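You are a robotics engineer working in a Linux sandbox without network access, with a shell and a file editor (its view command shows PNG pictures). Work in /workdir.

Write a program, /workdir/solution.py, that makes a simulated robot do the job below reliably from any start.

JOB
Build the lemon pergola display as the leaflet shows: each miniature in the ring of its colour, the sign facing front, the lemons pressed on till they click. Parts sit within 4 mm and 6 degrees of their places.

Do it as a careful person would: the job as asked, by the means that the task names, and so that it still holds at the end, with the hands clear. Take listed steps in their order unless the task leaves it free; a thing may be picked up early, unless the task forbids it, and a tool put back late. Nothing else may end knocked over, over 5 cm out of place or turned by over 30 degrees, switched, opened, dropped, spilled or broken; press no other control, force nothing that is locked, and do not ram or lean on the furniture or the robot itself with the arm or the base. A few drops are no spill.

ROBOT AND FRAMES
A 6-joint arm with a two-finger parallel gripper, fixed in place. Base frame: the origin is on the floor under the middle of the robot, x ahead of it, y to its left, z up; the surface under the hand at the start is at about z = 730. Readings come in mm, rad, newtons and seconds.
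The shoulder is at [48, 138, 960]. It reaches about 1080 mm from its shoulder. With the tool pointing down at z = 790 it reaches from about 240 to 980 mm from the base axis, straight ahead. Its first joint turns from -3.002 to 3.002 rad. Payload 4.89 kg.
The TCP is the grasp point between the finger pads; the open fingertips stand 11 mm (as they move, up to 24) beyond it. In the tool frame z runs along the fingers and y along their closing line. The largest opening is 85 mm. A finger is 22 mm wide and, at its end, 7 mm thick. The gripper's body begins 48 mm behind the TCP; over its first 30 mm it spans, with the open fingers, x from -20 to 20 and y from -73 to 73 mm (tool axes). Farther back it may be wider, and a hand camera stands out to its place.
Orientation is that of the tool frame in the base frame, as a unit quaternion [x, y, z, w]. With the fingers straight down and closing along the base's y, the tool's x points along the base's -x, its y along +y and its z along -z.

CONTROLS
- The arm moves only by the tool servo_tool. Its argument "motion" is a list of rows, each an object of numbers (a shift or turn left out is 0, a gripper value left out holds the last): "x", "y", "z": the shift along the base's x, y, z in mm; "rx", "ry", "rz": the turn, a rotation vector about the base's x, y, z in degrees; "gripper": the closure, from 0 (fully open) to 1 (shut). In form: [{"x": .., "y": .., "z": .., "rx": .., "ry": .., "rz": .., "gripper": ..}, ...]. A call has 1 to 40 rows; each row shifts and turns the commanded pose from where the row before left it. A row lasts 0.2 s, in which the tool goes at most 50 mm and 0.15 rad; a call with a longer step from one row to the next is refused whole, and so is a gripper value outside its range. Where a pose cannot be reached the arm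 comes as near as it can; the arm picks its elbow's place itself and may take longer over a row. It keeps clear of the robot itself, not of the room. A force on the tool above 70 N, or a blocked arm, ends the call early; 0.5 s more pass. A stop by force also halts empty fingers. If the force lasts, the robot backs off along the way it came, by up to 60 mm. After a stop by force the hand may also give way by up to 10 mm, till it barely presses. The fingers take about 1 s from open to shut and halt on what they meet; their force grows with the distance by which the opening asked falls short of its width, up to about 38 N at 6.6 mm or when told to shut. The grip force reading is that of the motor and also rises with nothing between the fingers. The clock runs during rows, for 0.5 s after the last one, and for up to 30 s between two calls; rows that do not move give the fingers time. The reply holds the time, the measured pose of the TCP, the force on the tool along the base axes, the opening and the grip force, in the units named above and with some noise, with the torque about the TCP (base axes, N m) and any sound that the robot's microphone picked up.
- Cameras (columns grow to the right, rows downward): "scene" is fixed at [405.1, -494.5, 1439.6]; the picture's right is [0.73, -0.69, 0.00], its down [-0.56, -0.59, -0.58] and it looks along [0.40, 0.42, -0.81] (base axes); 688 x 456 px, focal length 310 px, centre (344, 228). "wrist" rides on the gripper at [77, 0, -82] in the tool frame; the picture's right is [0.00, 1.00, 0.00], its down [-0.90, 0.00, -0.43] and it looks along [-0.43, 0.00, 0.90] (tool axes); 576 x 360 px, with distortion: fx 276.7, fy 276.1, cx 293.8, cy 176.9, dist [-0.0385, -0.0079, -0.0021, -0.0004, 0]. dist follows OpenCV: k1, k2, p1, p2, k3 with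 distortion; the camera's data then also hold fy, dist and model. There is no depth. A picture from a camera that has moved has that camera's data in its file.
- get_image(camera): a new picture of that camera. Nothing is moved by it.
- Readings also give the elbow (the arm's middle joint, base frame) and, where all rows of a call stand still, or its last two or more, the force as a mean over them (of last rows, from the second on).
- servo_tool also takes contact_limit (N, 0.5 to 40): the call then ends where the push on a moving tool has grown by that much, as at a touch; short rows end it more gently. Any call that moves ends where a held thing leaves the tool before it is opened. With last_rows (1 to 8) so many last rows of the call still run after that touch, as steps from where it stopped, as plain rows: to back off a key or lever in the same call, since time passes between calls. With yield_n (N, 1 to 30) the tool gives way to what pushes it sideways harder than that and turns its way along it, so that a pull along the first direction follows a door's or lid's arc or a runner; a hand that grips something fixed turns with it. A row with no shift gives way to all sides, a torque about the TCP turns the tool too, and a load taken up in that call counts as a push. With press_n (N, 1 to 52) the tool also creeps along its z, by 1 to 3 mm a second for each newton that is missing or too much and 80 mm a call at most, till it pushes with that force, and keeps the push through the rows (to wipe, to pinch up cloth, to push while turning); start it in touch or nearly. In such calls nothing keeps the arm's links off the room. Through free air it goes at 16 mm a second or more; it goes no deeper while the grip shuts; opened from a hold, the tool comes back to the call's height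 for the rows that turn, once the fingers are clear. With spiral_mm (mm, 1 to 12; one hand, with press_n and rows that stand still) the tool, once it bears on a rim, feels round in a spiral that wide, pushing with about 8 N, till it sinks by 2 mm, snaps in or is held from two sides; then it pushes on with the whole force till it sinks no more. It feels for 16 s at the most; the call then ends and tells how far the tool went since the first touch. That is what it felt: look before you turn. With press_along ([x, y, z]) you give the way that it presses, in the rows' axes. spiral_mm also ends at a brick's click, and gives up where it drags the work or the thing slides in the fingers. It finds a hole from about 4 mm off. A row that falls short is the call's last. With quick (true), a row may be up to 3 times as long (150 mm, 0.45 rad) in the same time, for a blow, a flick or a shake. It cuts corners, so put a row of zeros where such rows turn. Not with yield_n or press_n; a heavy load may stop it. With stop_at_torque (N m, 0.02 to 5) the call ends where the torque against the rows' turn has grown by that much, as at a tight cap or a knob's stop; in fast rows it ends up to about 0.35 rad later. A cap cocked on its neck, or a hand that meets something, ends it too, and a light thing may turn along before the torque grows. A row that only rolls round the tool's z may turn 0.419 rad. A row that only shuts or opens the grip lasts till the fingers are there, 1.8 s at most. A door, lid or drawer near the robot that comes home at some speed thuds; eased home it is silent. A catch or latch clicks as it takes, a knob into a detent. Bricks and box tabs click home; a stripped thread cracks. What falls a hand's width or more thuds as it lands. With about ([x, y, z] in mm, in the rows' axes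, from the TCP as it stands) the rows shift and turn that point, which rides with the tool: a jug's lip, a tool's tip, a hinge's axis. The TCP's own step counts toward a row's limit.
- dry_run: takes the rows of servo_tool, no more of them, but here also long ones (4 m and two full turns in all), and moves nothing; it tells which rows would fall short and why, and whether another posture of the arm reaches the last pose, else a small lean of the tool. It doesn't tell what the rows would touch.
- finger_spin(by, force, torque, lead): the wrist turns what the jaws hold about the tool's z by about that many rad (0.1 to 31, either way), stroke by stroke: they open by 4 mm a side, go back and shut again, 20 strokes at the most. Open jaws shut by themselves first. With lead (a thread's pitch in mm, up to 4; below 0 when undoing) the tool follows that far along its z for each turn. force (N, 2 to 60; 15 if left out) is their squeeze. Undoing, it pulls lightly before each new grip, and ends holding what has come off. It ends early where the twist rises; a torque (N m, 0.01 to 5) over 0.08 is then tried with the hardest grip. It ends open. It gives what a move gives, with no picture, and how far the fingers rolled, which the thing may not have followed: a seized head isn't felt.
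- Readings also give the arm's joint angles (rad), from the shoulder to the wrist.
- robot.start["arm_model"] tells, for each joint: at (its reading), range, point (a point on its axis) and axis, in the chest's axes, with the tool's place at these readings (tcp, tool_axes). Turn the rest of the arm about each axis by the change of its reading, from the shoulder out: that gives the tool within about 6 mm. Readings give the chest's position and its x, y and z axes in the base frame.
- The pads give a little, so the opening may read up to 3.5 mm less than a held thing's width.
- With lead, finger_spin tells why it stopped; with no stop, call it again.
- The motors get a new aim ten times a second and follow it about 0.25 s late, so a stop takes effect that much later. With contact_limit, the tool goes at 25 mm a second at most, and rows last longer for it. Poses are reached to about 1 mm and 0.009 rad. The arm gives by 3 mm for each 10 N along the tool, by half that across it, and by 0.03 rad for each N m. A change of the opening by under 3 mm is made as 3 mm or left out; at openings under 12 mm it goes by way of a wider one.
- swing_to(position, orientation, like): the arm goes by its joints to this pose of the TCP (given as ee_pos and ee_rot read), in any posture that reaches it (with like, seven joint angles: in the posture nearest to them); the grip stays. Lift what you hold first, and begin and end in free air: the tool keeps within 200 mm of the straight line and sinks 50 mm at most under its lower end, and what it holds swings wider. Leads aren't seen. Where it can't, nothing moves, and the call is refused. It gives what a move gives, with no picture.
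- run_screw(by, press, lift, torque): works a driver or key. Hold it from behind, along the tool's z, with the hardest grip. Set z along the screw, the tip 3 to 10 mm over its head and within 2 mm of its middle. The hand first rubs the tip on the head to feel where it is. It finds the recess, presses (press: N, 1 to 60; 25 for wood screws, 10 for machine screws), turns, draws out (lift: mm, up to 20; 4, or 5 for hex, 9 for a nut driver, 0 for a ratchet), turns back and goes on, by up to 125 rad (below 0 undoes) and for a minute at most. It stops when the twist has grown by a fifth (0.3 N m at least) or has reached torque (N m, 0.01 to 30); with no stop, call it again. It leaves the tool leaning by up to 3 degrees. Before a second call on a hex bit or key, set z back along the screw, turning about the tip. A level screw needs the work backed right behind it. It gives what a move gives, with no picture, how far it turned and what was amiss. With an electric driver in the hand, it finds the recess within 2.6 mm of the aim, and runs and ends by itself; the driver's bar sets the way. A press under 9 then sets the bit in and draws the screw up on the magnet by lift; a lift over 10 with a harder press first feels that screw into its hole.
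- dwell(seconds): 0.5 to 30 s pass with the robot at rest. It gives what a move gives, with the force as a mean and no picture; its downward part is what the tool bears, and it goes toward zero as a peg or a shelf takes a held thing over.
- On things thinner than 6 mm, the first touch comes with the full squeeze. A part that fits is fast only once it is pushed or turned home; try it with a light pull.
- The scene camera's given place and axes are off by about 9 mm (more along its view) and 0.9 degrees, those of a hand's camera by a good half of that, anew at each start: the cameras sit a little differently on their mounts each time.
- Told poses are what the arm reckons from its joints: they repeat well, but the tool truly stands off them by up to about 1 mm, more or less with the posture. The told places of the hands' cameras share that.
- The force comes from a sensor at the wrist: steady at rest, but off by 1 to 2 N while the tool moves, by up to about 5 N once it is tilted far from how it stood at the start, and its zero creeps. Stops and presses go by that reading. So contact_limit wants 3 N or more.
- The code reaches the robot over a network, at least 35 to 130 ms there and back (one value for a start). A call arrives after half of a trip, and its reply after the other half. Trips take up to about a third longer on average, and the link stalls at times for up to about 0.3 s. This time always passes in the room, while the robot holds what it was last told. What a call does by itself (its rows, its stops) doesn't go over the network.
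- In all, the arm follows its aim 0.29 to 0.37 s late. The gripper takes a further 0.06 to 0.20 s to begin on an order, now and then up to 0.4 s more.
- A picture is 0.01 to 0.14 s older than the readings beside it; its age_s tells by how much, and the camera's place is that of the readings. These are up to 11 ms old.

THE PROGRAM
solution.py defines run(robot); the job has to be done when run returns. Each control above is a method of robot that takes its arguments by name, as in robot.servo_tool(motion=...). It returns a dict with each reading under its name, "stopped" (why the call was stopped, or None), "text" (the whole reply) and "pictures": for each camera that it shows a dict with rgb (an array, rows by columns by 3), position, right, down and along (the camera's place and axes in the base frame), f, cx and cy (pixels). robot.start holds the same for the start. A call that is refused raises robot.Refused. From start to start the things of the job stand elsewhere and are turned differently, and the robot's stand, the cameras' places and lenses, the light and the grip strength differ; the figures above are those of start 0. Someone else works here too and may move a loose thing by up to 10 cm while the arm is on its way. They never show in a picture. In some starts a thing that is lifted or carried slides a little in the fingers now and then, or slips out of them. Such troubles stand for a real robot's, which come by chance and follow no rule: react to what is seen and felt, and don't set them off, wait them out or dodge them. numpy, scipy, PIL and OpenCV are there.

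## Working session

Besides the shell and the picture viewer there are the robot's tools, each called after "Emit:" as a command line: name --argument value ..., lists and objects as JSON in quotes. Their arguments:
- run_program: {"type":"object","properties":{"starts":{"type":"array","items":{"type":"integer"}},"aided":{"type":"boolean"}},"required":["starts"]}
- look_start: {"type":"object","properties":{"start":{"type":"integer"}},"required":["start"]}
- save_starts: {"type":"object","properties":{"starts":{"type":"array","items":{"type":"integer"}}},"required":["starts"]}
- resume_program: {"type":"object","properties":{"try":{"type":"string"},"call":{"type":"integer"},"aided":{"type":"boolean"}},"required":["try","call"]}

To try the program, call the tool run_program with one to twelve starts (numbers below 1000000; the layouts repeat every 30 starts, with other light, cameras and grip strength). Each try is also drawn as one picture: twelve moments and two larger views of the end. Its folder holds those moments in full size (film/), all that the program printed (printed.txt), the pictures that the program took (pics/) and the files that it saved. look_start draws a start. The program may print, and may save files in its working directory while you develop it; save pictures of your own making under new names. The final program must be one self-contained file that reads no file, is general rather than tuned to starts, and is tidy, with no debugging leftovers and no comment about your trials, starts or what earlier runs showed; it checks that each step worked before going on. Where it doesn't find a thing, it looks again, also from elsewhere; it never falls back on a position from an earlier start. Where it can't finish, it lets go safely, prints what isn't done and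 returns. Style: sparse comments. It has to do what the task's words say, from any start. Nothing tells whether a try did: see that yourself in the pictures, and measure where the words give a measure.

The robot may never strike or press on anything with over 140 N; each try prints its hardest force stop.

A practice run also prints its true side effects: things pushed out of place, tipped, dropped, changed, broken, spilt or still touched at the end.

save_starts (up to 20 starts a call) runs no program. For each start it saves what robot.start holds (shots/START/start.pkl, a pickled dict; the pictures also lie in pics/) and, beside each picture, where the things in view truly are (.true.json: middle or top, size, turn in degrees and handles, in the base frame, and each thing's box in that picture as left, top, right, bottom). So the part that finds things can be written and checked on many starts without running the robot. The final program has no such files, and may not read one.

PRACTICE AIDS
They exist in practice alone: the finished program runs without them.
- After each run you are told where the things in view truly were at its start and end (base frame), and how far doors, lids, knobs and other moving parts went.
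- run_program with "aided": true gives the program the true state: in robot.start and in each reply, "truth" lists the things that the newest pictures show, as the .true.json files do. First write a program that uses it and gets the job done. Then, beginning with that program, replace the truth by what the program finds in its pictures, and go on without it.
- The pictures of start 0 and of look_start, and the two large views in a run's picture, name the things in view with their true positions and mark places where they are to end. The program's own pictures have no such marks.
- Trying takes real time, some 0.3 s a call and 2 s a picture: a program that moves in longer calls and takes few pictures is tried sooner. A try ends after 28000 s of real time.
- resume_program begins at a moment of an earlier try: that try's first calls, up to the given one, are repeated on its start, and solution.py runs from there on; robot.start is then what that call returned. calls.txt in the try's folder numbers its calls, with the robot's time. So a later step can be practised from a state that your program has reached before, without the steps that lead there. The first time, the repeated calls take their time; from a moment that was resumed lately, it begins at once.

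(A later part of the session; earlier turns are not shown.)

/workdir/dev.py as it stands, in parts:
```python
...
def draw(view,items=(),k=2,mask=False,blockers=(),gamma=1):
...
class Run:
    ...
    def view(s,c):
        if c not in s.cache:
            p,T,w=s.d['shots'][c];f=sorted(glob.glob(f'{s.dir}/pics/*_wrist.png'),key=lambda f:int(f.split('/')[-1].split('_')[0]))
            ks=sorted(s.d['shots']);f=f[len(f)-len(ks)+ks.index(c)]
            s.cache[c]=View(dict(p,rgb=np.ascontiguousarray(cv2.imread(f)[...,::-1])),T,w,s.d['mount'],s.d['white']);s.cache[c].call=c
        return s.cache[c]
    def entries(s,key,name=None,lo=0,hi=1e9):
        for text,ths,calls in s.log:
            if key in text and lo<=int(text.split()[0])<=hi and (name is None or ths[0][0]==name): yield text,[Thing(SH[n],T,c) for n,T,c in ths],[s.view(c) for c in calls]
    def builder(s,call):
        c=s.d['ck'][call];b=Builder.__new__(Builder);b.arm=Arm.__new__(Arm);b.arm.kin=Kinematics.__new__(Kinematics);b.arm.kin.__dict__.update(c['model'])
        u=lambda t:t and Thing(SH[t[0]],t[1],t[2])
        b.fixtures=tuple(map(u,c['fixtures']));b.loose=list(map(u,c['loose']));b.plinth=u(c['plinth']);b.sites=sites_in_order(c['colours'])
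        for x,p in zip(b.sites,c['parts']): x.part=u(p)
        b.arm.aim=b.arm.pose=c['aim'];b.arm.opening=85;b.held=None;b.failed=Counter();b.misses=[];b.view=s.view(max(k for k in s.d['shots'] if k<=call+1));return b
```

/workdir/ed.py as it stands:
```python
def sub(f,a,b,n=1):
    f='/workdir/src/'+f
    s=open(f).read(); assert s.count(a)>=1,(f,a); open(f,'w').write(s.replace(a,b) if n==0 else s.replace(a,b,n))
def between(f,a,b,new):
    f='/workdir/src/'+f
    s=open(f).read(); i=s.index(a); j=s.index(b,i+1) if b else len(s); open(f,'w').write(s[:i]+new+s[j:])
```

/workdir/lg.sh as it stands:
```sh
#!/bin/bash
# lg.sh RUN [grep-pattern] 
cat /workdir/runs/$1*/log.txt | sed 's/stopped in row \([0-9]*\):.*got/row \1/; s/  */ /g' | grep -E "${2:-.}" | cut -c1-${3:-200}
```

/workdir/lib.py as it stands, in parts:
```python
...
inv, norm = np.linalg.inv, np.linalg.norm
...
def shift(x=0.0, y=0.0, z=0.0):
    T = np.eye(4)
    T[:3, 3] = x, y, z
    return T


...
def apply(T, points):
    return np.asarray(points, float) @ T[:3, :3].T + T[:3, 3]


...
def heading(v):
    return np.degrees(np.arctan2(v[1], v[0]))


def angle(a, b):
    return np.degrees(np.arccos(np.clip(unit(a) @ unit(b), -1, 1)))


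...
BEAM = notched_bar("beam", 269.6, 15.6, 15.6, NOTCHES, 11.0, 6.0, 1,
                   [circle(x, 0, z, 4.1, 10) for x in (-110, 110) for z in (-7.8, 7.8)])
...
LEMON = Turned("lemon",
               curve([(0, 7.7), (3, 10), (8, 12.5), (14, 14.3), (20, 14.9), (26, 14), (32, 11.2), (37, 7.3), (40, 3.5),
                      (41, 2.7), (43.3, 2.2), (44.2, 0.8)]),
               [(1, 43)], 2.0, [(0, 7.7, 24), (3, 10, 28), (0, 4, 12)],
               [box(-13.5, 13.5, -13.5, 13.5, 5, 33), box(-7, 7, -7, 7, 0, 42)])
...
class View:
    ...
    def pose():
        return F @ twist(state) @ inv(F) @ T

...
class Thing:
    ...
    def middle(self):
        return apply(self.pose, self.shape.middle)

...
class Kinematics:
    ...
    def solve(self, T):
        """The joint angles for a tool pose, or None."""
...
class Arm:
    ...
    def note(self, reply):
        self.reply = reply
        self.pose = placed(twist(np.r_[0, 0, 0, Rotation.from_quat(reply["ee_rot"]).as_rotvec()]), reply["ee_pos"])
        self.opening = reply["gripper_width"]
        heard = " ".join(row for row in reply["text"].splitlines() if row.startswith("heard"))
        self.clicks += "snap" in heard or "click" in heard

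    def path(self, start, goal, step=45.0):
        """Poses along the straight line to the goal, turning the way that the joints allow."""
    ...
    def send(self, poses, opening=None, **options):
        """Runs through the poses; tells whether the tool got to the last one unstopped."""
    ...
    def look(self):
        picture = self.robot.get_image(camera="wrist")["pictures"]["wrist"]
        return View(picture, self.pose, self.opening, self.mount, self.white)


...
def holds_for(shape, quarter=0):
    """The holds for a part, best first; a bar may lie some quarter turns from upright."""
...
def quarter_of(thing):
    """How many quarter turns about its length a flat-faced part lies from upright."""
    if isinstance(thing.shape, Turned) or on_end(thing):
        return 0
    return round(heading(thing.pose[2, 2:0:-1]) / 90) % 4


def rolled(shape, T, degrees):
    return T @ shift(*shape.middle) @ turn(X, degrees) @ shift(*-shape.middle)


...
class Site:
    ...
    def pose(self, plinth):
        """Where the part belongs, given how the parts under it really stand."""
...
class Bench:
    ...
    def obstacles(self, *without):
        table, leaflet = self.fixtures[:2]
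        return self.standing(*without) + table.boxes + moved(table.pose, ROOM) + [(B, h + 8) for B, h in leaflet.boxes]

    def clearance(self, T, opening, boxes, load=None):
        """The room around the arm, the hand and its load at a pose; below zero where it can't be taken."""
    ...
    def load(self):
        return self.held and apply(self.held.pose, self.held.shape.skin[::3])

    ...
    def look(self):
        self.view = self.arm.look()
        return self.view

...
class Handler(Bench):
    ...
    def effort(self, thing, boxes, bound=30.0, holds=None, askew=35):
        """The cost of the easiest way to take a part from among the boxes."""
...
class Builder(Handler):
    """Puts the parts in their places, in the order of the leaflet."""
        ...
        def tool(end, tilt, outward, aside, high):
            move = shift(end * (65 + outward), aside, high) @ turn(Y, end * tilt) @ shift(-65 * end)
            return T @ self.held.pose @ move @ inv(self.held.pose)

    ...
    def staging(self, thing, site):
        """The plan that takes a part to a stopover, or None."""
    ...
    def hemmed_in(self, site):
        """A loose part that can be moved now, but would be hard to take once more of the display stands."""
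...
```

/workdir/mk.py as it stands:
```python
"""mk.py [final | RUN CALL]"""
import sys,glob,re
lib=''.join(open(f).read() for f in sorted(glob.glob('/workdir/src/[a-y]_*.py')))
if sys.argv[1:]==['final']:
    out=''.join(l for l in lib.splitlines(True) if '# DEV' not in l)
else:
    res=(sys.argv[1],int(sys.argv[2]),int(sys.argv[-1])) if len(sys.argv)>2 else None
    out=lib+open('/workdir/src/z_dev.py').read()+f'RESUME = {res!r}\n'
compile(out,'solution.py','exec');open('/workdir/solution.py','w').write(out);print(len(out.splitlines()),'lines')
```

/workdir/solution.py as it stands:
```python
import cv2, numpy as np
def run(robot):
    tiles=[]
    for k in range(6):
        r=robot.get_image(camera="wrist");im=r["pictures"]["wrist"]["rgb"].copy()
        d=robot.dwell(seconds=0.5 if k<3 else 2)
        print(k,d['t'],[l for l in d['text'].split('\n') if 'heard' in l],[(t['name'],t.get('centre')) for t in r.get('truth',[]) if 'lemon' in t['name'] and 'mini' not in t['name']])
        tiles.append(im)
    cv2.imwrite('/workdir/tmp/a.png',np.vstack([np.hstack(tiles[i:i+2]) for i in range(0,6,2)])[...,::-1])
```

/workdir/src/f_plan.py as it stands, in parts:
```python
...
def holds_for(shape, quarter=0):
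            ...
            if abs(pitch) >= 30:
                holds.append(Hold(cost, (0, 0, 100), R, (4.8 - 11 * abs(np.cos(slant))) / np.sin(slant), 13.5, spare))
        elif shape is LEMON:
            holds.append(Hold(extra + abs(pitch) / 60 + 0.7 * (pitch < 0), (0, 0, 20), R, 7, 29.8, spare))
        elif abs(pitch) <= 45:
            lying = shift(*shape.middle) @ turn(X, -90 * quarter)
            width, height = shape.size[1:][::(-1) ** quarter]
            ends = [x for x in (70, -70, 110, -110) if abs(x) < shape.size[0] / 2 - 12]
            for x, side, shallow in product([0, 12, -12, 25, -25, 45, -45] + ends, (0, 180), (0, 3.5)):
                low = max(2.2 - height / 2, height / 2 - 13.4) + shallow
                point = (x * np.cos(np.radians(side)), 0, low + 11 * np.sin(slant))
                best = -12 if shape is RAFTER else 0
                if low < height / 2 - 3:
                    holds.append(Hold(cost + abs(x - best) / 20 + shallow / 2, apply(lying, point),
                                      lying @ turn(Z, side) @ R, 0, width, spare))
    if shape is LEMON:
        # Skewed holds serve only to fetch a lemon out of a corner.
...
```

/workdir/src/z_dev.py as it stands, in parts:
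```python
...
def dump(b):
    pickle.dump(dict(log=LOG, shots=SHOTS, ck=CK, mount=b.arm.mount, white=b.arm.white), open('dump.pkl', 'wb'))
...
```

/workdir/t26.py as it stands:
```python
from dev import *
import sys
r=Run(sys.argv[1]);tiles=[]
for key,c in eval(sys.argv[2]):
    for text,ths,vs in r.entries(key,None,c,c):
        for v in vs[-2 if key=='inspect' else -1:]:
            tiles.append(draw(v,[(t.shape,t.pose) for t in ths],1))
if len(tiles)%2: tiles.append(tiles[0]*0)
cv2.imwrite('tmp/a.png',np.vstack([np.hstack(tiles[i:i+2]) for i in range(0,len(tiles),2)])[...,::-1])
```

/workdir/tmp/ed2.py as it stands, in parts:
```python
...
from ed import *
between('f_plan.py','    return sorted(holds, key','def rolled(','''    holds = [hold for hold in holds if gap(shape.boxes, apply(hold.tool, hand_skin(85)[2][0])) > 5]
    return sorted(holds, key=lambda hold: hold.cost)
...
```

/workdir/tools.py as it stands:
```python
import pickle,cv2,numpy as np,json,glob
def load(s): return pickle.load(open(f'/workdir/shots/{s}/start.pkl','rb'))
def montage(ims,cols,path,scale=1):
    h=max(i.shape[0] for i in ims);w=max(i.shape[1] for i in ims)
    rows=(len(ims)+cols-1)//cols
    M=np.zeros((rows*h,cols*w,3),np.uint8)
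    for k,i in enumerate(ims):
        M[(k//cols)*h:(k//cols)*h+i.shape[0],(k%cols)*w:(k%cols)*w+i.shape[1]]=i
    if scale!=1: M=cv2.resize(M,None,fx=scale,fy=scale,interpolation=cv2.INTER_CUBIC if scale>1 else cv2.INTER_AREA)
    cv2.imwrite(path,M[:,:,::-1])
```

Emit:
resume_program --try "032_start26" --call 490 --aided true

```text
start 26: the program ran to its end; ended at 915 s after 12 calls; force stops 0; side effects: pg lemon1 broken; picture: runs/033_start26/film.png
truly, at the start (base frame, mm): tiled pergola plinth middle [689.0, 68.0, 744.0], turned -89.0 degrees; chestnut post middle [806.0, 469.0, 831.0], turned -90.0 degrees; chestnut post middle [806.0, 401.0, 831.0], turned -90.0 degrees; chestnut post middle [806.0, 333.0, 831.0], turned -90.0 degrees; chestnut post middle [806.0, 265.0, 831.0], turned -90.0 degrees; notched beam middle [853.0, -279.0, 754.0], turned -92.0 degrees; notched beam middle [805.0, -277.0, 754.0], turned -92.0 degrees; pergola rafter middle [692.0, -105.0, 735.0], turned 78.0 degrees; pergola rafter middle [665.0, -209.0, 754.0], turned -92.0 degrees; pergola rafter middle [694.0, -259.0, 754.0], turned -99.0 degrees; pergola rafter middle [662.0, -308.0, 754.0], turned -92.0 degrees; lemon display miniature middle [711.0, 310.0, 789.0], turned -77.0 degrees; melon display miniature middle [711.0, 481.0, 789.0], turned -110.0 degrees; pistachio display miniature middle [711.0, 253.0, 789.0], turned -66.0 degrees; aniseed display miniature middle [711.0, 367.0, 789.0], turned -88.0 degrees; berry display miniature middle [711.0, 424.0, 789.0], turned -99.0 degrees
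truly, at the end (base frame, mm): tiled pergola plinth middle [689.0, 68.0, 744.0], turned -89.0 degrees; chestnut post middle [740.0, 179.0, 829.0], turned -104.0 degrees; chestnut post middle [746.0, -41.0, 829.0], turned -133.0 degrees; chestnut post middle [631.0, 176.0, 829.0], turned -103.0 degrees; chestnut post middle [636.0, -44.0, 829.0], turned -119.0 degrees; notched beam middle [634.0, 66.0, 901.0], turned -89.0 degrees; notched beam middle [743.0, 69.0, 901.0], turned -88.0 degrees; pergola rafter middle [689.0, -5.0, 905.0], turned 91.0 degrees; pergola rafter middle [688.0, 91.0, 905.0], turned -89.0 degrees; pergola rafter middle [686.0, 140.0, 905.0], turned -89.0 degrees; pergola rafter middle [689.0, 44.0, 905.0], turned -89.0 degrees; lemon display miniature middle [691.0, 154.0, 801.0], turned -91.0 degrees; melon display miniature middle [692.0, 111.0, 801.0], turned -93.0 degrees; pistachio display miniature middle [693.0, 67.0, 801.0], turned -34.0 degrees; aniseed display miniature middle [694.0, 24.0, 801.0], turned -56.0 degrees; berry display miniature middle [696.0, -17.0, 801.0], turned -157.0 degrees
0 904.8 ['heard: thud, thud'] []
1 905.9 ['heard: crash'] []
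2 907.0 [] []
3 909.6 [] []
4 912.2 [] []
5 914.8 [] []
```

View /workdir/tmp/a.png

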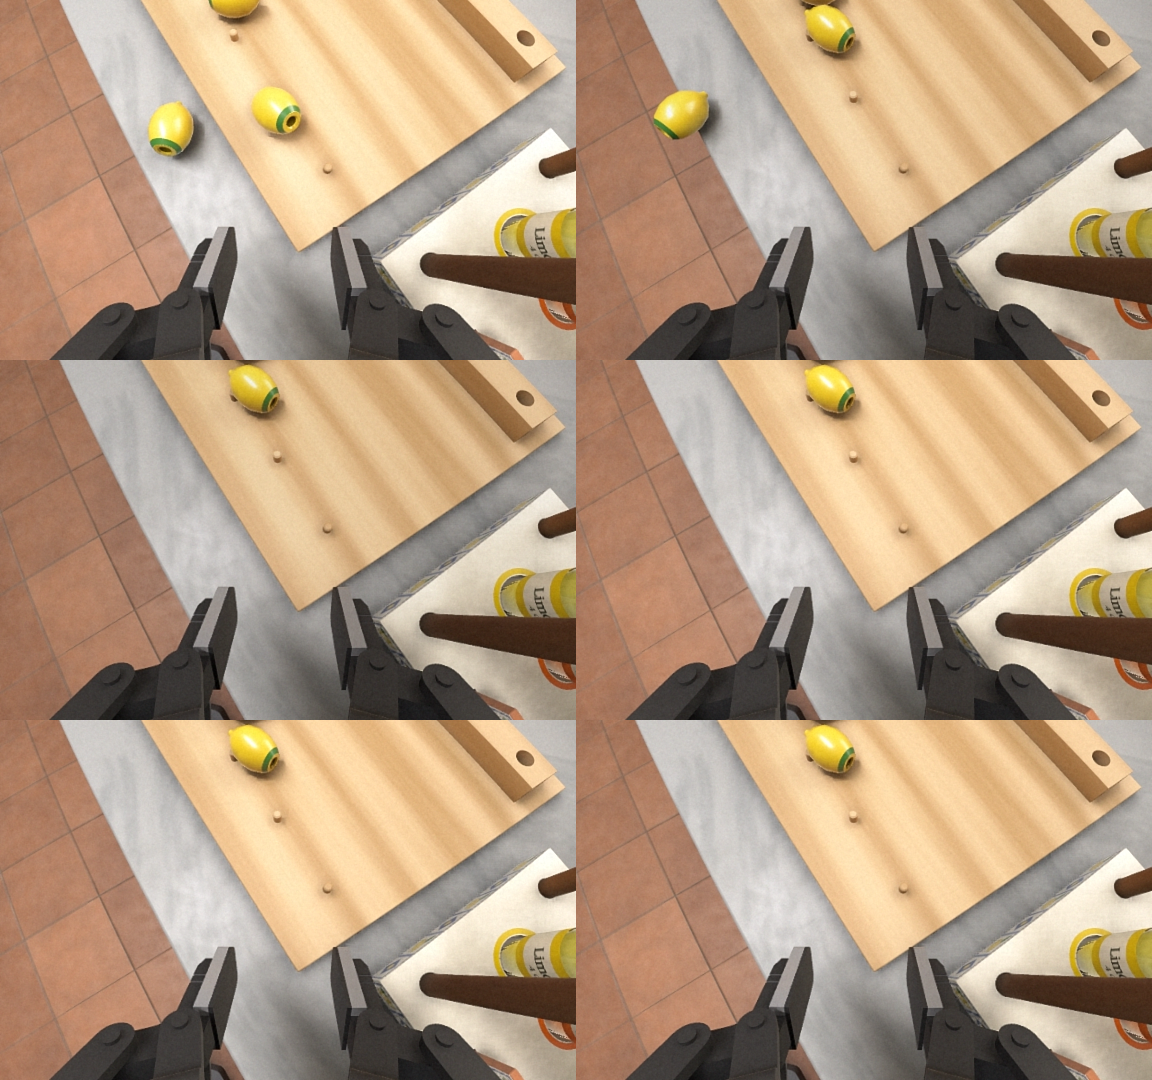

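```bash
cd /workdir && python3 mk.py 032_start26 479 489 && cat >> solution.py <<'E'

def _build(self):
    T=pickle.load(open('/workdir/runs/032_start26/dump.pkl','rb'))['shots'][491][1]
    tiles=[self.view.rgb.copy()]
    note('EXP at',self.arm.pose[:3,3],self.arm.pose[:3,2],'goal',T[:3,3],T[:3,2])
    self.arm.robot.dwell(seconds=3);tiles.append(self.look().rgb.copy())
    P=self.arm.path(self.arm.aim,T,5)
    for part in np.array_split(np.arange(len(P)),3):
        self.arm.send([P[k] for k in part]);tiles.append(self.look().rgb.copy());note('EXP',self.arm.pose[:3,3],self.arm.reply['force'])
    self.arm.robot.dwell(seconds=3);tiles.append(self.look().rgb.copy())
    cv2.imwrite('/workdir/tmp/a.png',np.vstack([np.hstack(tiles[i:i+2]) for i in range(0,6,2)])[...,::-1])
Builder.build=_build
Builder.stand_back=lambda self:None
E
```

```text
2122 lines
```

Emit:
resume_program --try "032_start26" --call 489

```text
start 26: the program ran to its end; ended at 918 s after 12 calls; force stops 0; side effects: none; picture: runs/034_start26/film.png
truly, at the start (base frame, mm): tiled pergola plinth middle [689.0, 68.0, 744.0], turned -89.0 degrees; chestnut post middle [806.0, 469.0, 831.0], turned -90.0 degrees; chestnut post middle [806.0, 401.0, 831.0], turned -90.0 degrees; chestnut post middle [806.0, 333.0, 831.0], turned -90.0 degrees; chestnut post middle [806.0, 265.0, 831.0], turned -90.0 degrees; notched beam middle [853.0, -279.0, 754.0], turned -92.0 degrees; notched beam middle [805.0, -277.0, 754.0], turned -92.0 degrees; pergola rafter middle [692.0, -105.0, 735.0], turned 78.0 degrees; pergola rafter middle [665.0, -209.0, 754.0], turned -92.0 degrees; pergola rafter middle [694.0, -259.0, 754.0], turned -99.0 degrees; pergola rafter middle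 [662.0, -308.0, 754.0], turned -92.0 degrees; lemon display miniature middle [711.0, 310.0, 789.0], turned -77.0 degrees; melon display miniature middle [711.0, 481.0, 789.0], turned -110.0 degrees; pistachio display miniature middle [711.0, 253.0, 789.0], turned -66.0 degrees; aniseed display miniature middle [711.0, 367.0, 789.0], turned -88.0 degrees; berry display miniature middle [711.0, 424.0, 789.0], turned -99.0 degrees
truly, at the end (base frame, mm): tiled pergola plinth middle [689.0, 68.0, 744.0], turned -89.0 degrees; chestnut post middle [740.0, 179.0, 829.0], turned -104.0 degrees; chestnut post middle [746.0, -41.0, 829.0], turned -133.0 degrees; chestnut post middle [631.0, 176.0, 829.0], turned -103.0 degrees; chestnut post middle [636.0, -44.0, 829.0], turned -119.0 degrees; notched beam middle [634.0, 66.0, 901.0], turned -89.0 degrees; notched beam middle [743.0, 69.0, 901.0], turned -88.0 degrees; pergola rafter middle [689.0, -5.0, 905.0], turned 91.0 degrees; pergola rafter middle [688.0, 91.0, 905.0], turned -89.0 degrees; pergola rafter middle [686.0, 140.0, 905.0], turned -89.0 degrees; pergola rafter middle [689.0, 44.0, 905.0], turned -89.0 degrees; lemon display miniature middle [691.0, 154.0, 801.0], turned -91.0 degrees; melon display miniature middle [692.0, 111.0, 801.0], turned -93.0 degrees; pistachio display miniature middle [693.0, 67.0, 801.0], turned -34.0 degrees; aniseed display miniature middle [694.0, 24.0, 801.0], turned -56.0 degrees; berry display miniature middle [696.0, -17.0, 801.0], turned -157.0 degrees
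Not placed: 3 x lemon; a part would not stay in its place.
calls 501 cpu 1
```

```bash
cd /workdir && cat runs/034_start26/log.txt | cut -c1-200
```

```text
 491  903.4 EXP at [556.0 224.2 952.7] [0.4 0.5 -0.8] goal [555.4 223.8 817.1] [0.4 0.5 -0.8]
 495  909.7 EXP [556.1 224.4 904.9] [-1.0 -2.3 1.3]
 497  912.1 EXP [556.2 224.4 861.6] [-1.2 -2.3 0.6]
 498  914.6 SOUND heard: thud
 499  914.6 EXP [556.2 224.7 818.1] [-0.3 -2.3 0.8]
```

View /workdir/tmp/a.png

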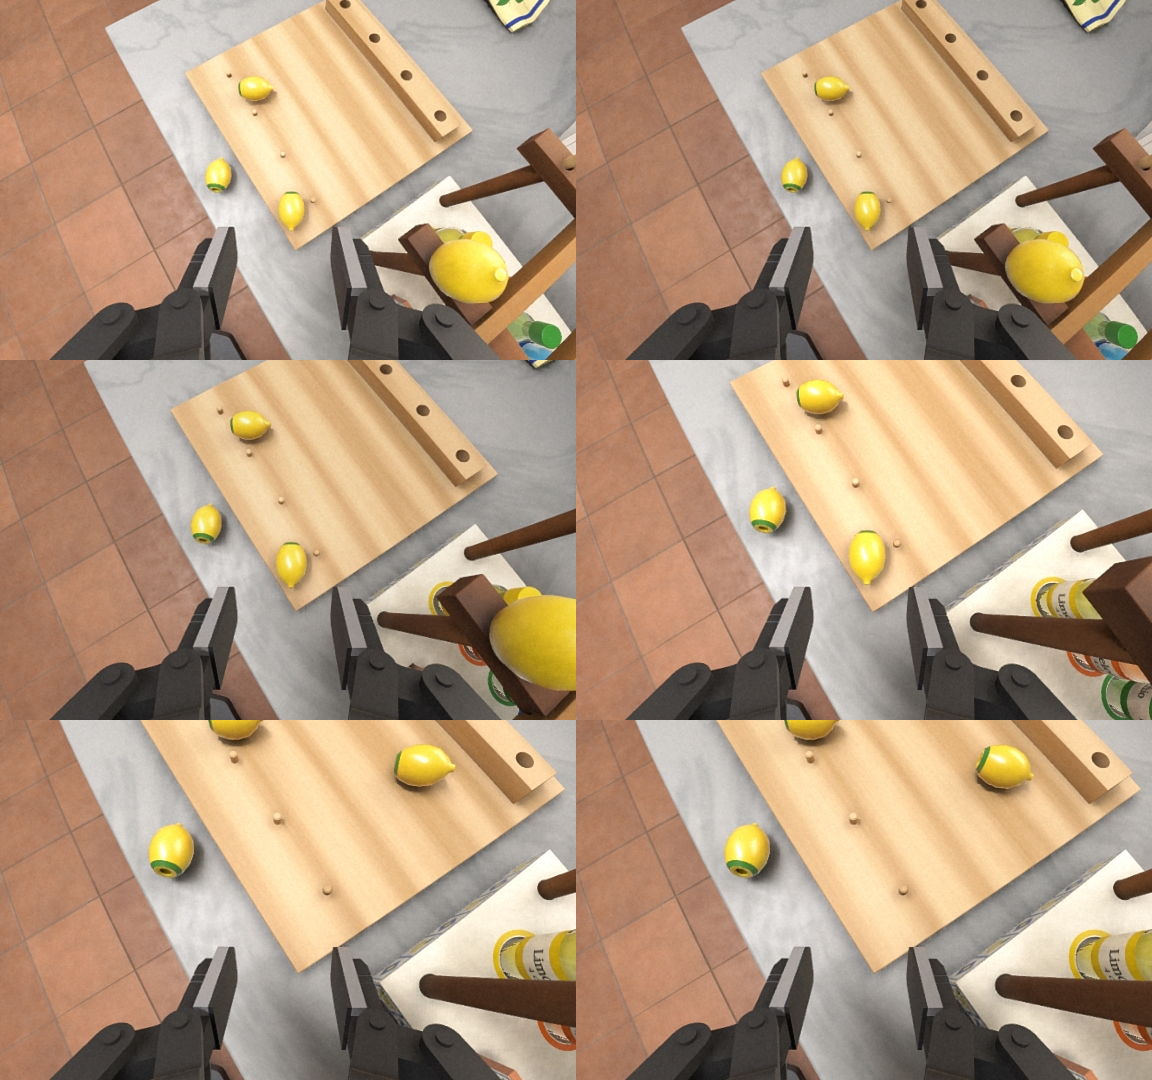

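```bash
cd /workdir && cat > t46.py <<'E'
from dev import *
import sys,os
seen=set()
for d in sorted(glob.glob('runs/0[23]*_start*'),reverse=True):
    n=os.path.basename(d);s=int(n.split('start')[1])
    if s in seen or not os.path.exists(d+'/dump.pkl'): continue
    r=Run(n)
    if not r.d['ck'] or min(r.d['ck'])>45: continue
    seen.add(s)
    c=r.d['ck'][min(r.d['ck'])];tray=c['fixtures'][2][1];table=c['fixtures'][0][1]
    ins=[(int(text.split()[0]),apply(ths[0][1],LEMON.middle)) for text,ths,_ in r.log if ' inspect lemon' in text]
    out=[]
    for nm,T,_ in c['loose']:
        if nm!='lemon': continue
        m=apply(T,LEMON.middle);q=apply(inv(tray),m);edge=140-np.abs(q[:2]).max()
        dd=min([norm(p-m) for k,p in ins],default=-1)
        out.append(f"{'U' if T[2,2]>.9 else 'L'} tr{edge:4.0f} tb{m[0]-table[0,3]:4.0f} d{dd:3.0f}")
    print(n[:3],f'{s:2d}',' | '.join(out))
E
python3 t46.py | sort -k2 -n
```

```text
022  0 L tr  98 tb 158 d  8 | L tr -47 tb 280 d  1 | L tr  70 tb 134 d  8 | L tr  29 tb 156 d  3
022  1 L tr  16 tb 143 d  1 | L tr -49 tb  10 d  0 | L tr -40 tb 378 d  1 | L tr  -8 tb  51 d  9
020  2 L tr  15 tb  95 d  8 | L tr -71 tb  10 d  1 | L tr  83 tb 170 d  2 | U tr  38 tb 130 d  1
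021  3 L tr  93 tb 152 d  3 | L tr  61 tb 259 d  8 | L tr -31 tb  27 d  1 | L tr  25 tb  83 d  8
020  4 L tr  94 tb 176 d  2 | L tr  39 tb 173 d  2 | L tr  69 tb 150 d  8 | L tr -34 tb  48 d  1
021  5 L tr -50 tb  24 d  2 | L tr  24 tb  97 d  3 | L tr  47 tb 157 d  3 | L tr -14 tb  58 d  5
022  6 L tr  22 tb  84 d -1 | L tr  70 tb 133 d -1 | L tr -26 tb  36 d -1 | U tr  39 tb 112 d -1
022  7 L tr  13 tb  72 d  8 | L tr -28 tb 147 d  0 | L tr  85 tb 254 d  2 | L tr -19 tb  40 d  0
020  8 L tr  97 tb 141 d  3 | L tr  10 tb  56 d  8 | L tr  13 tb  54 d  3 | L tr   7 tb 321 d100
022  9 L tr  67 tb 138 d  0 | L tr  10 tb  81 d  0 | L tr   6 tb  78 d  1 | L tr -34 tb  38 d  1
025 10 L tr  81 tb 140 d  8 | L tr  81 tb 258 d  8 | L tr   5 tb 100 d  2 | U tr  37 tb 109 d  1
027 11 L tr -29 tb  30 d  0 | L tr  84 tb 255 d  0 | L tr   2 tb 116 d  3 | L tr -16 tb  42 d  4
025 12 L tr  18 tb  84 d  3 | L tr -29 tb  46 d  1 | L tr  60 tb 132 d  8 | L tr  75 tb 166 d  8
027 13 L tr  24 tb  90 d  9 | L tr -21 tb  52 d  0 | L tr   2 tb  61 d  3 | L tr  29 tb 149 d  8
027 14 L tr -20 tb 110 d  0 | L tr   4 tb  63 d  1 | L tr  26 tb  99 d  1 | L tr  74 tb 264 d  0
027 15 L tr  38 tb 150 d  1 | L tr -18 tb  43 d  0 | L tr  81 tb 137 d  1 | L tr   3 tb  93 d  0
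028 16 L tr  41 tb 145 d  9 | L tr  22 tb  81 d  3 | L tr -54 tb  47 d  1 | L tr -53 tb   5 d  2
028 17 L tr -48 tb  90 d  1 | L tr  48 tb  94 d199 | L tr  32 tb  76 d134 | L tr  98 tb 144 d231
028 18 L tr -18 tb  41 d  1 | L tr  86 tb 145 d  1 | L tr  73 tb 132 d  1 | L tr  54 tb 113 d  1
028 19 L tr  85 tb 144 d  3 | L tr -37 tb  22 d  2 | L tr -19 tb  40 d  2 | U tr  37 tb 110 d  2
028 20 L tr -17 tb  42 d  1 | L tr  80 tb 139 d  8 | L tr -43 tb 134 d  0 | L tr -19 tb  40 d  0
028 21 L tr 116 tb 180 d  1 | L tr -41 tb  18 d  2 | L tr  56 tb 158 d  0 | L tr  -7 tb  51 d  9
032 22 L tr -28 tb  30 d228 | L tr -33 tb  25 d233 | L tr  35 tb  93 d212 | L tr  89 tb 249 d  8
032 23 L tr  83 tb 156 d  1 | L tr -31 tb  88 d  0 | L tr -18 tb  56 d  0 | L tr  52 tb 122 d  1
032 24 L tr  18 tb  72 d  3 | L tr   1 tb  60 d  8 | L tr  40 tb 142 d  3 | L tr  98 tb 156 d  8
032 25 L tr  53 tb  95 d -1 | L tr  11 tb  53 d -1 | L tr  32 tb  75 d -1 | L tr   5 tb  62 d -1
032 26 L tr -28 tb  39 d  9 | L tr  74 tb 142 d  2 | L tr  21 tb  89 d  2 | L tr  63 tb 130 d 25
032 27 L tr  34 tb  93 d  2 | L tr   2 tb  61 d  3 | L tr  81 tb 258 d  9 | L tr  61 tb 120 d  9
```

```bash
cd /workdir && ./lg.sh 032_start22 'inspect beam' 150 | head -3; python3 t26.py 032_start22 "[('inspect',306)]" && cat > t47.py <<'E'
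from dev import *
r=Run('032_start22');b=r.builder(302);t=[t for t in b.loose if t.shape is BEAM][0]
t.pose=[ths for text,ths,vs in r.entries('inspect',None,303,310)][0][0].pose
print(t.pose,quarter_of(t),[(f.shape.name,f.pose[:3,3],heading(f.pose[:,0])) for f in b.fixtures])
boxes=b.obstacles(t)
res=[]
for hold in holds_for(BEAM,quarter_of(t)):
    for a in range(-63,64,7):
        T=rolled(BEAM,t.pose,a)@hold.tool
        if b.arm.kin.solve(T) is not None:
            res.append((b.clearance(T,hold.opening,boxes),a,hold.tool[0,3],angle(T[:3,2],-Z),T[:3,2],[b.arm.kin.solve(P) is not None for P in (shift(z=40)@T,T@shift(z=-65))]))
res.sort(key=lambda x:-x[0]);print(len(res))
for x in res[:12]: print(x)
E
python3 t47.py
```

```text
 282 562.7 inspect beam [903.9 -364.9 754.8] [-0.3 -0.1 -0.3] tilt 0.15 merit 0.79
 306 611.3 inspect beam [1014.5 -316.5 738.9] [-0.7 0.4 0.3] tilt 89.93 merit 0.82
 356 705.6 inspect beam [1014.3 -317.1 739.0] [-1.1 -0.0 0.6] tilt 89.99 merit 0.82
[[   0.1    -0.      0.99 1014.47]
 [   0.99    0.     -0.1  -316.47]
 [  -0.      1.      0.    738.89]
 [   0.      0.      0.      1.  ]] 1 [('table', array([600.8 ,   5.61, 730.67]), np.float64(0.07798285125151926)), ('leaflet', array([1062.32,  -22.44,  730.84]), np.float64(-85.38244110952328)), ('tray with the rack', array([798.97, 320.79, 730.69]), np.float64(-89.90298062139772)), ('tray with the rails', array([ 820.  , -345.35,  730.68]), np.float64(-103.03899398740418))]
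3040
(np.float64(-0.07387336821449964), -21, np.float64(-38.594416763298234), np.float64(25.73070075655876), array([ 0.32, -0.3 , -0.9 ]), [True, True])
(np.float64(-0.07387336821449964), -21, np.float64(-38.59441676329823), np.float64(25.73070075655878), array([ 0.32, -0.3 , -0.9 ]), [True, True])
(np.float64(-0.0976853978568819), -21, np.float64(-32.625363438450876), np.float64(36.18312947100747), array([ 0.26, -0.53, -0.81]), [True, True])
(np.float64(-0.0976853978568819), -21, np.float64(-32.62536343845088), np.float64(36.183129471007454), array([ 0.26, -0.53, -0.81]), [True, True])
(np.float64(-0.09948395153484313), -28, np.float64(-12.625363438450885), np.float64(40.25520266387064), array([ 0.35, -0.54, -0.76]), [True, True])
(np.float64(-0.09948395153484313), -28, np.float64(-12.625363438450885), np.float64(40.25520266387064), array([ 0.35, -0.54, -0.76]), [True, True])
(np.float64(-0.09948395153489997), -28, np.float64(-12.62536343845088), np.float64(40.25520266387065), array([ 0.35, -0.54, -0.76]), [True, True])
(np.float64(-0.09948395153489997), -28, np.float64(-12.62536343845088), np.float64(40.25520266387065), array([ 0.35, -0.54, -0.76]), [True, True])
(np.float64(-0.11424890382878772), -21, np.float64(-18.594416763298234), np.float64(25.73070075655876), array([ 0.32, -0.3 , -0.9 ]), [True, True])
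(np.float64(-0.11424890382878772), -21, np.float64(-18.594416763298227), np.float64(25.73070075655878), array([ 0.32, -0.3 , -0.9 ]), [True, True])
(np.float64(-0.1404930019780899), -21, np.float64(-5.5944167632982325), np.float64(25.73070075655876), array([ 0.32, -0.3 , -0.9 ]), [True, True])
(np.float64(-0.1404930019780899), -21, np.float64(-5.594416763298227), np.float64(25.73070075655878), array([ 0.32, -0.3 , -0.9 ]), [True, True])
```

View /workdir/tmp/a.png

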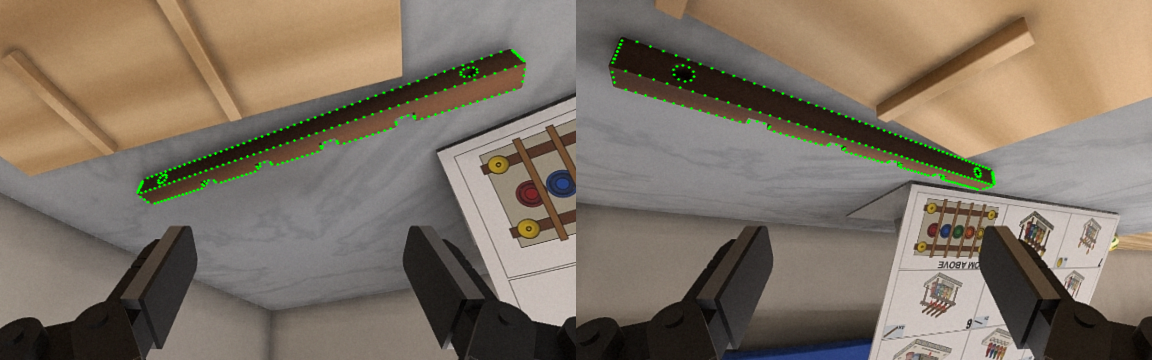

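```bash
cd /workdir && cat > p2.py <<'E'
from ed import *
sub('f_plan.py',"(0, 180), (0, 3.5)):","(0, 180), (0, 3.5, 6)):")
E
python3 p2.py; cat >> t47.py <<'E'
site=next(s for s in b.sites if not s.part);t0=time.time()
print(b.effort(t,boxes),time.time()-t0);p=b.staging(t,site);print(time.time()-t0)
if p:
    c,h,pick,place=p;print(c,h.cost,h.opening,h.tool[:3,3],pick[:3,2],place[:3,2],(place@inv(h.tool))[:3],b.clearance(pick,h.opening,boxes))
b=r.builder(29);t=[t for t in b.loose if t.shape is BEAM and t.middle[0]>1000][0];print(b.effort(t,b.obstacles(t)),b.hemmed_in(b.sites[0]))
E
python3 t47.py | tail -9;  ./lg.sh 032_start25 . 170 | awk '$1>=366 && $1<=500' | grep -vE 'creep|track' | cut -c1-150
```

```text
(np.float64(2.192416282697188), -21, np.float64(-5.594416763298227), np.float64(25.73070075655878), array([ 0.32, -0.3 , -0.9 ]), [True, True])
(np.float64(2.1764118084663835), -21, np.float64(-3.030911811142587e-15), np.float64(21.066508790962164), array([ 0.36, -0.04, -0.93]), [True, True])
(np.float64(2.1764118084663835), -21, np.float64(3.030911811142587e-15), np.float64(21.066508790962164), array([ 0.36, -0.04, -0.93]), [True, True])
8.640261264710478 0.4127542972564697
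11.360958814620972
16.284261524667606 4.0 30 [ 6.41 27.15  0.  ] [ 0.32 -0.3  -0.9 ] [ 0.84  0.48 -0.26] [[  0.    -0.87   0.5  763.8 ]
 [ -0.    -0.5   -0.87 425.73]
 [  1.     0.    -0.   873.49]] 1.350321126843788
8.498510875165447 None
 367 689.2 measure beam [0.6 0.3 -0.1] 1.02 merit 0.80
 367 689.2 --- checkpoint 11 cpu 89.75
 371 698.1 inspect beam [798.5 -407.6 738.6] [-0.8 0.5 0.7] tilt 179.48 merit 0.85
 371 698.1 stage beam 9.48 tilts 30.01 60.00 open 30 [12.4 0.0 -21.3] to [592.7 295.6 885.6]
 374 717.8 hover [0.2 -0.0 -0.2] merit 0.69
 376 723.1 shut 16.00 [-1.9 0.2 -0.4] [-0.3 -0.3 0.1]
 382 736.9 in hand 0 [-0.2 -0.1 0.0] [-0.1 -0.0 -0.0] merit 0.72
 382 736.9 in hand 0.05 [-0.1 -0.1 2.8] [-0.1 0.0 -0.0] merit 0.75
 382 736.9 in hand 0.17 [-0.7 -0.1 0.5] [-0.0 0.1 -0.0] merit 0.78
 388 746.7 set down -0.02
 390 750.0 --- checkpoint 11 cpu 105.00
 394 760.6 inspect beam [582.0 277.0 873.7] [-0.8 0.1 0.4] tilt 90.06 merit 0.79
 394 760.6 plan 7.42 tilts 60.06 30.00 open 30 [12.4 -0.0 21.3]
 397 771.3 hover [-0.3 0.0 -0.1] merit 0.82
 399 776.8 shut 16.00 [-0.2 -0.9 -0.3] [-0.0 0.3 -0.4]
 404 787.0 in hand 0 [0.0 -0.3 0.0] [0.0 0.0 0.0] merit 0.27
 404 787.0 in hand 0.05 [0.0 -0.3 1.4] [-0.0 2.2 -0.2] merit 0.36
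 404 787.0 in hand 0.17 [6.8 -0.4 1.1] [0.0 1.8 -0.2] merit 0.41
 411 795.2 lowered high 26.87 [0.2 0.0] [-0.2 -0.7 1.2] [0.1 0.1 0.0]
 412 796.7 pushed high 26.95 [0.6 -0.2] [-0.7 -0.8 1.5] [0.0 -0.2 0.0]
 417 801.7 in hand 0 [0.0 -0.1 0.0] [0.0 0.0 0.0] merit 0.36
 417 801.7 in hand 0.05 [0.0 0.2 -0.7] [0.0 2.5 0.3] merit 0.37
 417 801.7 in hand 0.17 [8.4 0.3 -1.5] [0.0 2.1 0.2] merit 0.42
 424 809.9 lowered high 26.74 [-0.2 -0.1] [-0.7 -0.8 0.6] [0.0 -0.2 0.1]
 425 811.4 pushed high 26.70 [0.3 -0.3] [-0.4 -0.8 1.3] [0.0 -0.1 0.1]
 430 816.4 in hand 0 [0.0 -0.1 0.0] [0.0 0.0 -0.0] merit 0.35
 430 816.4 in hand 0.05 [0.0 0.1 -0.5] [0.0 2.5 0.3] merit 0.36
 430 816.4 in hand 0.17 [6.3 0.2 -1.0] [0.0 2.2 0.2] merit 0.39
 435 822.6 lowered high 26.77 [0.2 0.2] [-0.6 -0.5 0.3] [0.0 -0.1 0.0]
 436 824.0 pushed high 26.79 [0.8 0.0] [-0.5 -0.4 0.9] [-0.0 -0.1 0.0]
 437 825.7 pushed hard high 26.61 [0.5 0.4] [-0.8 -0.7 1.2] [0.0 -0.2 0.1]
 442 830.7 in hand 0 [0.0 -0.1 0.0] [0.0 0.0 0.0] merit 0.34
 442 830.7 in hand 0.05 [0.0 0.1 -0.6] [0.0 2.5 0.4] merit 0.37
 442 830.7 in hand 0.17 [8.0 0.2 -1.5] [0.0 2.2 0.3] merit 0.41
 447 836.9 lowered high 26.61 [0.5 -0.3] [-0.6 -0.4 0.7] [0.0 -0.0 0.0]
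 448 838.3 pushed high 26.67 [-0.3 -0.2] [-0.6 -0.3 1.7] [-0.1 -0.2 0.0]
 449 840.0 pushed hard high 26.41 [-0.2 0.0] [-0.2 -0.6 1.0] [-0.0 -0.2 0.0]
 454 845.0 in hand 0 [-0.0 -0.2 -0.0] [0.0 -0.0 -0.0] merit 0.29
 454 845.0 in hand 0.05 [0.0 0.1 -0.2] [0.0 3.4 0.3] merit 0.39
 454 845.0 in hand 0.17 [6.0 0.1 -0.5] [0.0 3.1 0.3] merit 0.41
 461 853.1 lowered high 27.45 [-0.6 -0.1] [-0.5 -0.7 0.6] [0.1 -0.1 0.0]
 462 854.5 pushed high 27.64 [-0.2 -0.4] [-1.0 -0.5 0.8] [-0.1 -0.3 0.1]
 463 856.3 pushed hard high 27.24 [0.7 -0.6] [-0.5 -0.5 1.3] [-0.1 -0.2 0.0]
 468 861.5 in hand 0 [0.0 -0.1 -0.0] [-0.0 0.0 -0.3] merit 0.29
 468 861.5 in hand 0.05 [0.0 0.0 3.6] [0.0 5.2 0.2] merit 0.41
 468 861.5 in hand 0.17 [11.8 0.3 -2.4] [-0.0 2.0 0.0] merit 0.47
 475 870.3 lowered high 23.66 [-0.6 -0.2] [-0.6 -1.1 1.3] [0.1 -0.0 0.1]
 476 871.8 pushed high 23.73 [-0.2 -0.5] [-0.7 -0.5 0.4] [-0.1 -0.2 0.0]
 477 873.5 pushed hard high 23.55 [0.3 -0.6] [-0.8 -0.6 1.3] [-0.1 -0.3 0.0]
 482 878.7 in hand 0 [-0.0 0.0 -0.0] [0.0 -0.0 -0.0] merit 0.14
 482 878.7 in hand 0.05 [-0.0 0.2 -5.5] [0.1 4.8 0.3] merit 0.33
 482 878.7 in hand 0.17 [3.4 -0.3 -3.9] [-0.0 0.7 -0.3] merit 0.38
 489 888.6 lowered high 14.26 [0.2 -0.3] [-1.0 -0.8 1.4] [0.0 -0.1 0.1]
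 490 890.1 pushed high 14.42 [0.5 -0.6] [-0.7 -0.4 0.8] [-0.1 -0.3 0.1]
 491 893.3 pushed hard high -16.38 [0.2 -0.3] [-1.0 -0.4 -0.1] [-0.1 -0.1 0.1]
 496 899.6 measure beam [-4.9 -2.2 -15.2] 3.06 merit 0.24
 498 902.7 measure beam [-5.4 0.4 -18.8] 4.49 merit 0.10
 498 902.7 TROUBLE the beam at (0, 55) on the plinth has fallen
```

```bash
cd /workdir && cat > t48.py <<'E'
from dev import *
import sys
r=Run(sys.argv[1]);tiles=[]
for key,c,k in eval(sys.argv[2]):
    for text,ths,vs in r.entries(key,None,c,c):
        im=draw(vs[k],[(t.shape,t.pose) for t in ths[:1]],1).copy();cv2.putText(im,f'{key} {c}',(5,20),0,.6,(255,0,255),2);tiles.append(im)
if len(tiles)%2: tiles.append(tiles[0]*0)
cv2.imwrite('tmp/a.png',np.vstack([np.hstack(tiles[i:i+2]) for i in range(0,len(tiles),2)])[...,::-1]);print('ok')
E
python3 t48.py 032_start25 "[('inspect',394,0),('inspect',394,1),('hover',397,0),('in hand 0 ',404,1),('in hand 0 ',417,1),('in hand 0 ',482,1)]"
```

```text
ok
```

View /workdir/tmp/a.png

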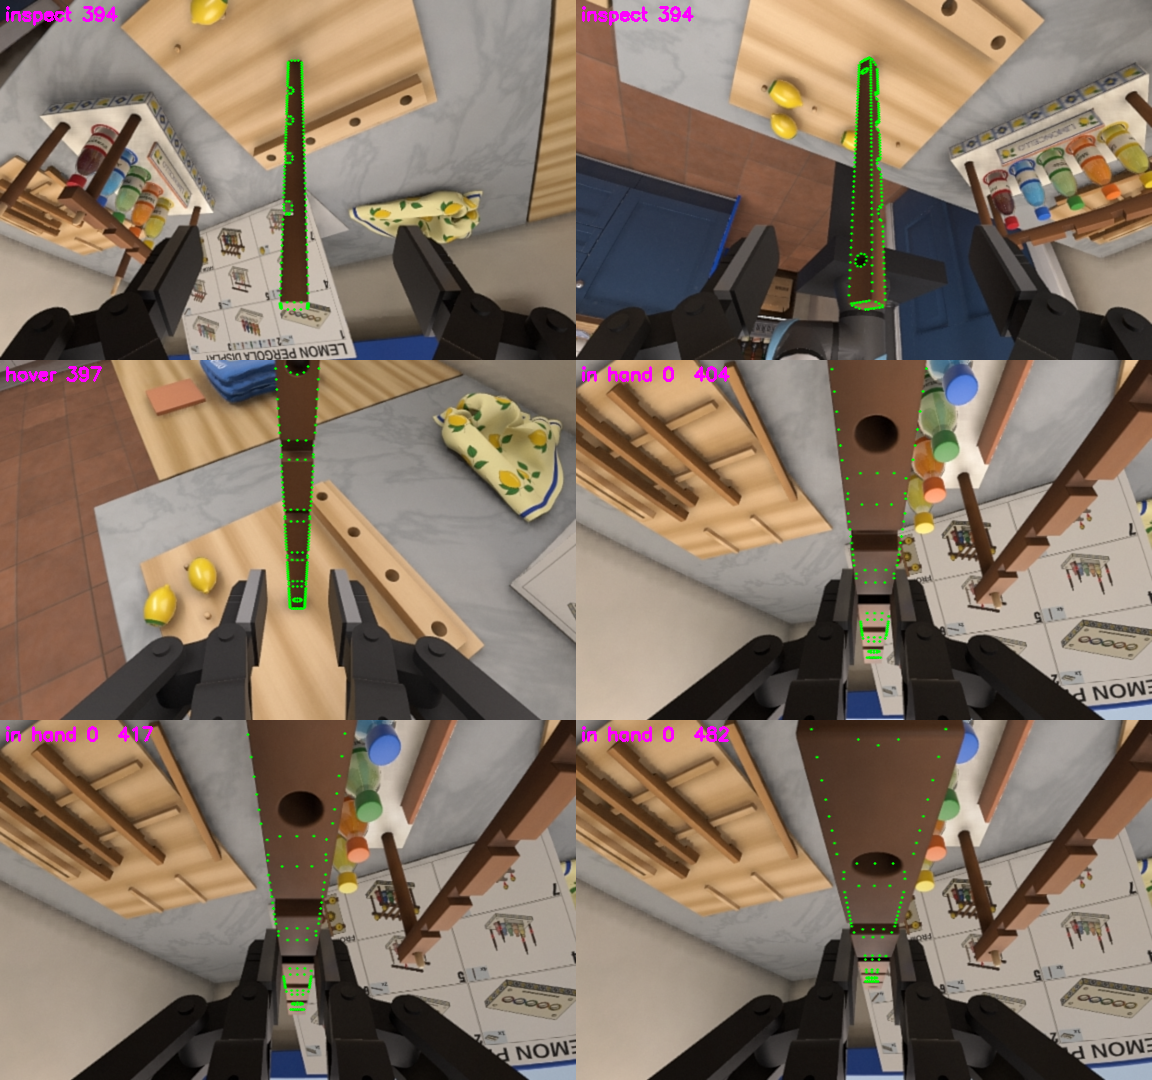

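```bash
cd /workdir && cat > t49.py <<'E'
from dev import *
import os,re
from collections import defaultdict
S=defaultdict(list)
for d in sorted(glob.glob('runs/0[23]*_start*')):
    n=os.path.basename(d)
    if int(n[:3])<25 or n[:3] in('029','030','031','033','034') or not os.path.exists(d+'/dump.pkl'): continue
    r=Run(n);L=[l.split() for l in open(d+'/log.txt')]
    by=defaultdict(list)
    for text,ths,calls in r.log:
        if ' in hand' in text: by[int(text.split()[0])].append((float(text.split()[-1]),ths[0][0]))
    for c,v in by.items():
        nxt=[l for l in L if l[0].isdigit() and int(l[0])>c and l[2] in('lowered','set','in')]
        if nxt and nxt[0][2]=='lowered':
            high=float(nxt[0][4]);S[v[0][1]].append((max(m for m,_ in v),v[0][0],high,n,c))
for k,v in S.items():
    print(k,len(v),'best merit quantiles',np.quantile([x[0] for x in v if x[2]<6],[0,.05,.25,.5,.9]))
    print('   fails',[(x[0],x[1],round(x[2]),x[3][:3]+':'+x[3].split('start')[1],x[4]) for x in v if x[2]>=6.5][:24])
    print('   low ok',[(x[0],x[1],x[3][:3]+':'+x[3].split('start')[1],x[4]) for x in sorted(v) if x[2]<6][:5])
E
python3 t49.py
```

```text
miniature 115 best merit quantiles [0.53 0.58 0.62 0.65 0.69]
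   fails []
   low ok [(0.53, 0.48, '027:16', 49), (0.54, 0.5, '028:16', 45), (0.55, 0.51, '028:21', 68), (0.55, 0.51, '028:21', 43), (0.57, 0.53, '027:16', 152)]
sign 33 best merit quantiles [0.43 0.45 0.64 0.69 0.81]
   fails [(0.67, 0.64, 7, '028:17', 194), (0.82, 0.79, 8, '028:17', 218), (0.84, 0.79, 12, '028:17', 230), (0.74, 0.73, 10, '028:17', 242), (0.79, 0.76, 9, '028:17', 251), (0.77, 0.76, 9, '028:17', 262), (0.78, 0.77, 12, '028:17', 272)]
   low ok [(0.43, 0.43, '032:25', 204), (0.44, 0.44, '032:25', 219), (0.49, 0.49, '032:27', 167), (0.59, 0.41, '027:13', 172), (0.59, 0.56, '028:16', 168)]
post 106 best merit quantiles [0.62 0.68 0.76 0.78 0.81]
   fails [(0.81, 0.76, 19, '027:14', 294), (0.68, 0.58, 28, '027:17', 414), (0.63, 0.52, 27, '027:17', 427), (0.65, 0.5, 28, '027:17', 440), (0.65, 0.55, 27, '027:17', 453), (0.62, 0.52, 26, '027:17', 466), (0.62, 0.51, 25, '027:17', 476), (0.66, 0.53, 25, '027:17', 488), (0.66, 0.49, 30, '027:17', 498), (0.84, 0.8, 29, '027:17', 556), (0.84, 0.72, 29, '027:17', 569), (0.86, 0.8, 29, '027:17', 582), (0.87, 0.84, 29, '027:17', 595), (0.84, 0.8, 29, '027:17', 608), (0.86, 0.78, 30, '027:17', 621), (0.85, 0.84, 28, '027:17', 634), (0.83, 0.68, 30, '027:17', 647), (0.62, 0.54, 27, '027:17', 706), (0.64, 0.56, 27, '027:17', 719)]
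   low ok [(0.62, 0.57, '027:16', 230), (0.67, 0.6, '028:16', 217), (0.68, 0.59, '027:17', 732), (0.68, 0.67, '025:13', 238), (0.68, 0.68, '027:17', 360)]
beam 49 best merit quantiles [0.61 0.64 0.7  0.74 0.82]
   fails [(0.74, 0.71, 19, '028:18', 294), (0.68, 0.49, 18, '028:18', 307), (0.41, 0.27, 27, '032:25', 404), (0.42, 0.36, 27, '032:25', 417), (0.39, 0.35, 27, '032:25', 430), (0.41, 0.34, 27, '032:25', 442), (0.41, 0.29, 27, '032:25', 454), (0.47, 0.29, 24, '032:25', 468), (0.38, 0.14, 14, '032:25', 482)]
   low ok [(0.61, 0.51, '027:16', 386), (0.63, 0.59, '025:14', 302), (0.64, 0.56, '028:16', 319), (0.64, 0.59, '027:16', 414), (0.65, 0.63, '028:21', 293)]
rafter 88 best merit quantiles [0.53 0.54 0.66 0.71 0.77]
   fails [(0.54, 0.54, 12, '025:10', 478), (0.67, 0.66, 7, '028:21', 394), (0.67, 0.61, 7, '028:21', 406)]
   low ok [(0.53, 0.52, '025:10', 490), (0.53, 0.53, '025:10', 454), (0.54, 0.52, '025:10', 442), (0.54, 0.53, '025:10', 433), (0.54, 0.54, '025:10', 508)]
lemon 70 best merit quantiles [0.19 0.22 0.28 0.35 0.48]
   fails []
   low ok [(0.19, 0.17, '025:12', 490), (0.2, 0.12, '027:14', 554), (0.21, 0.17, '028:21', 696), (0.22, 0.17, '028:18', 564), (0.22, 0.19, '027:16', 576)]
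```

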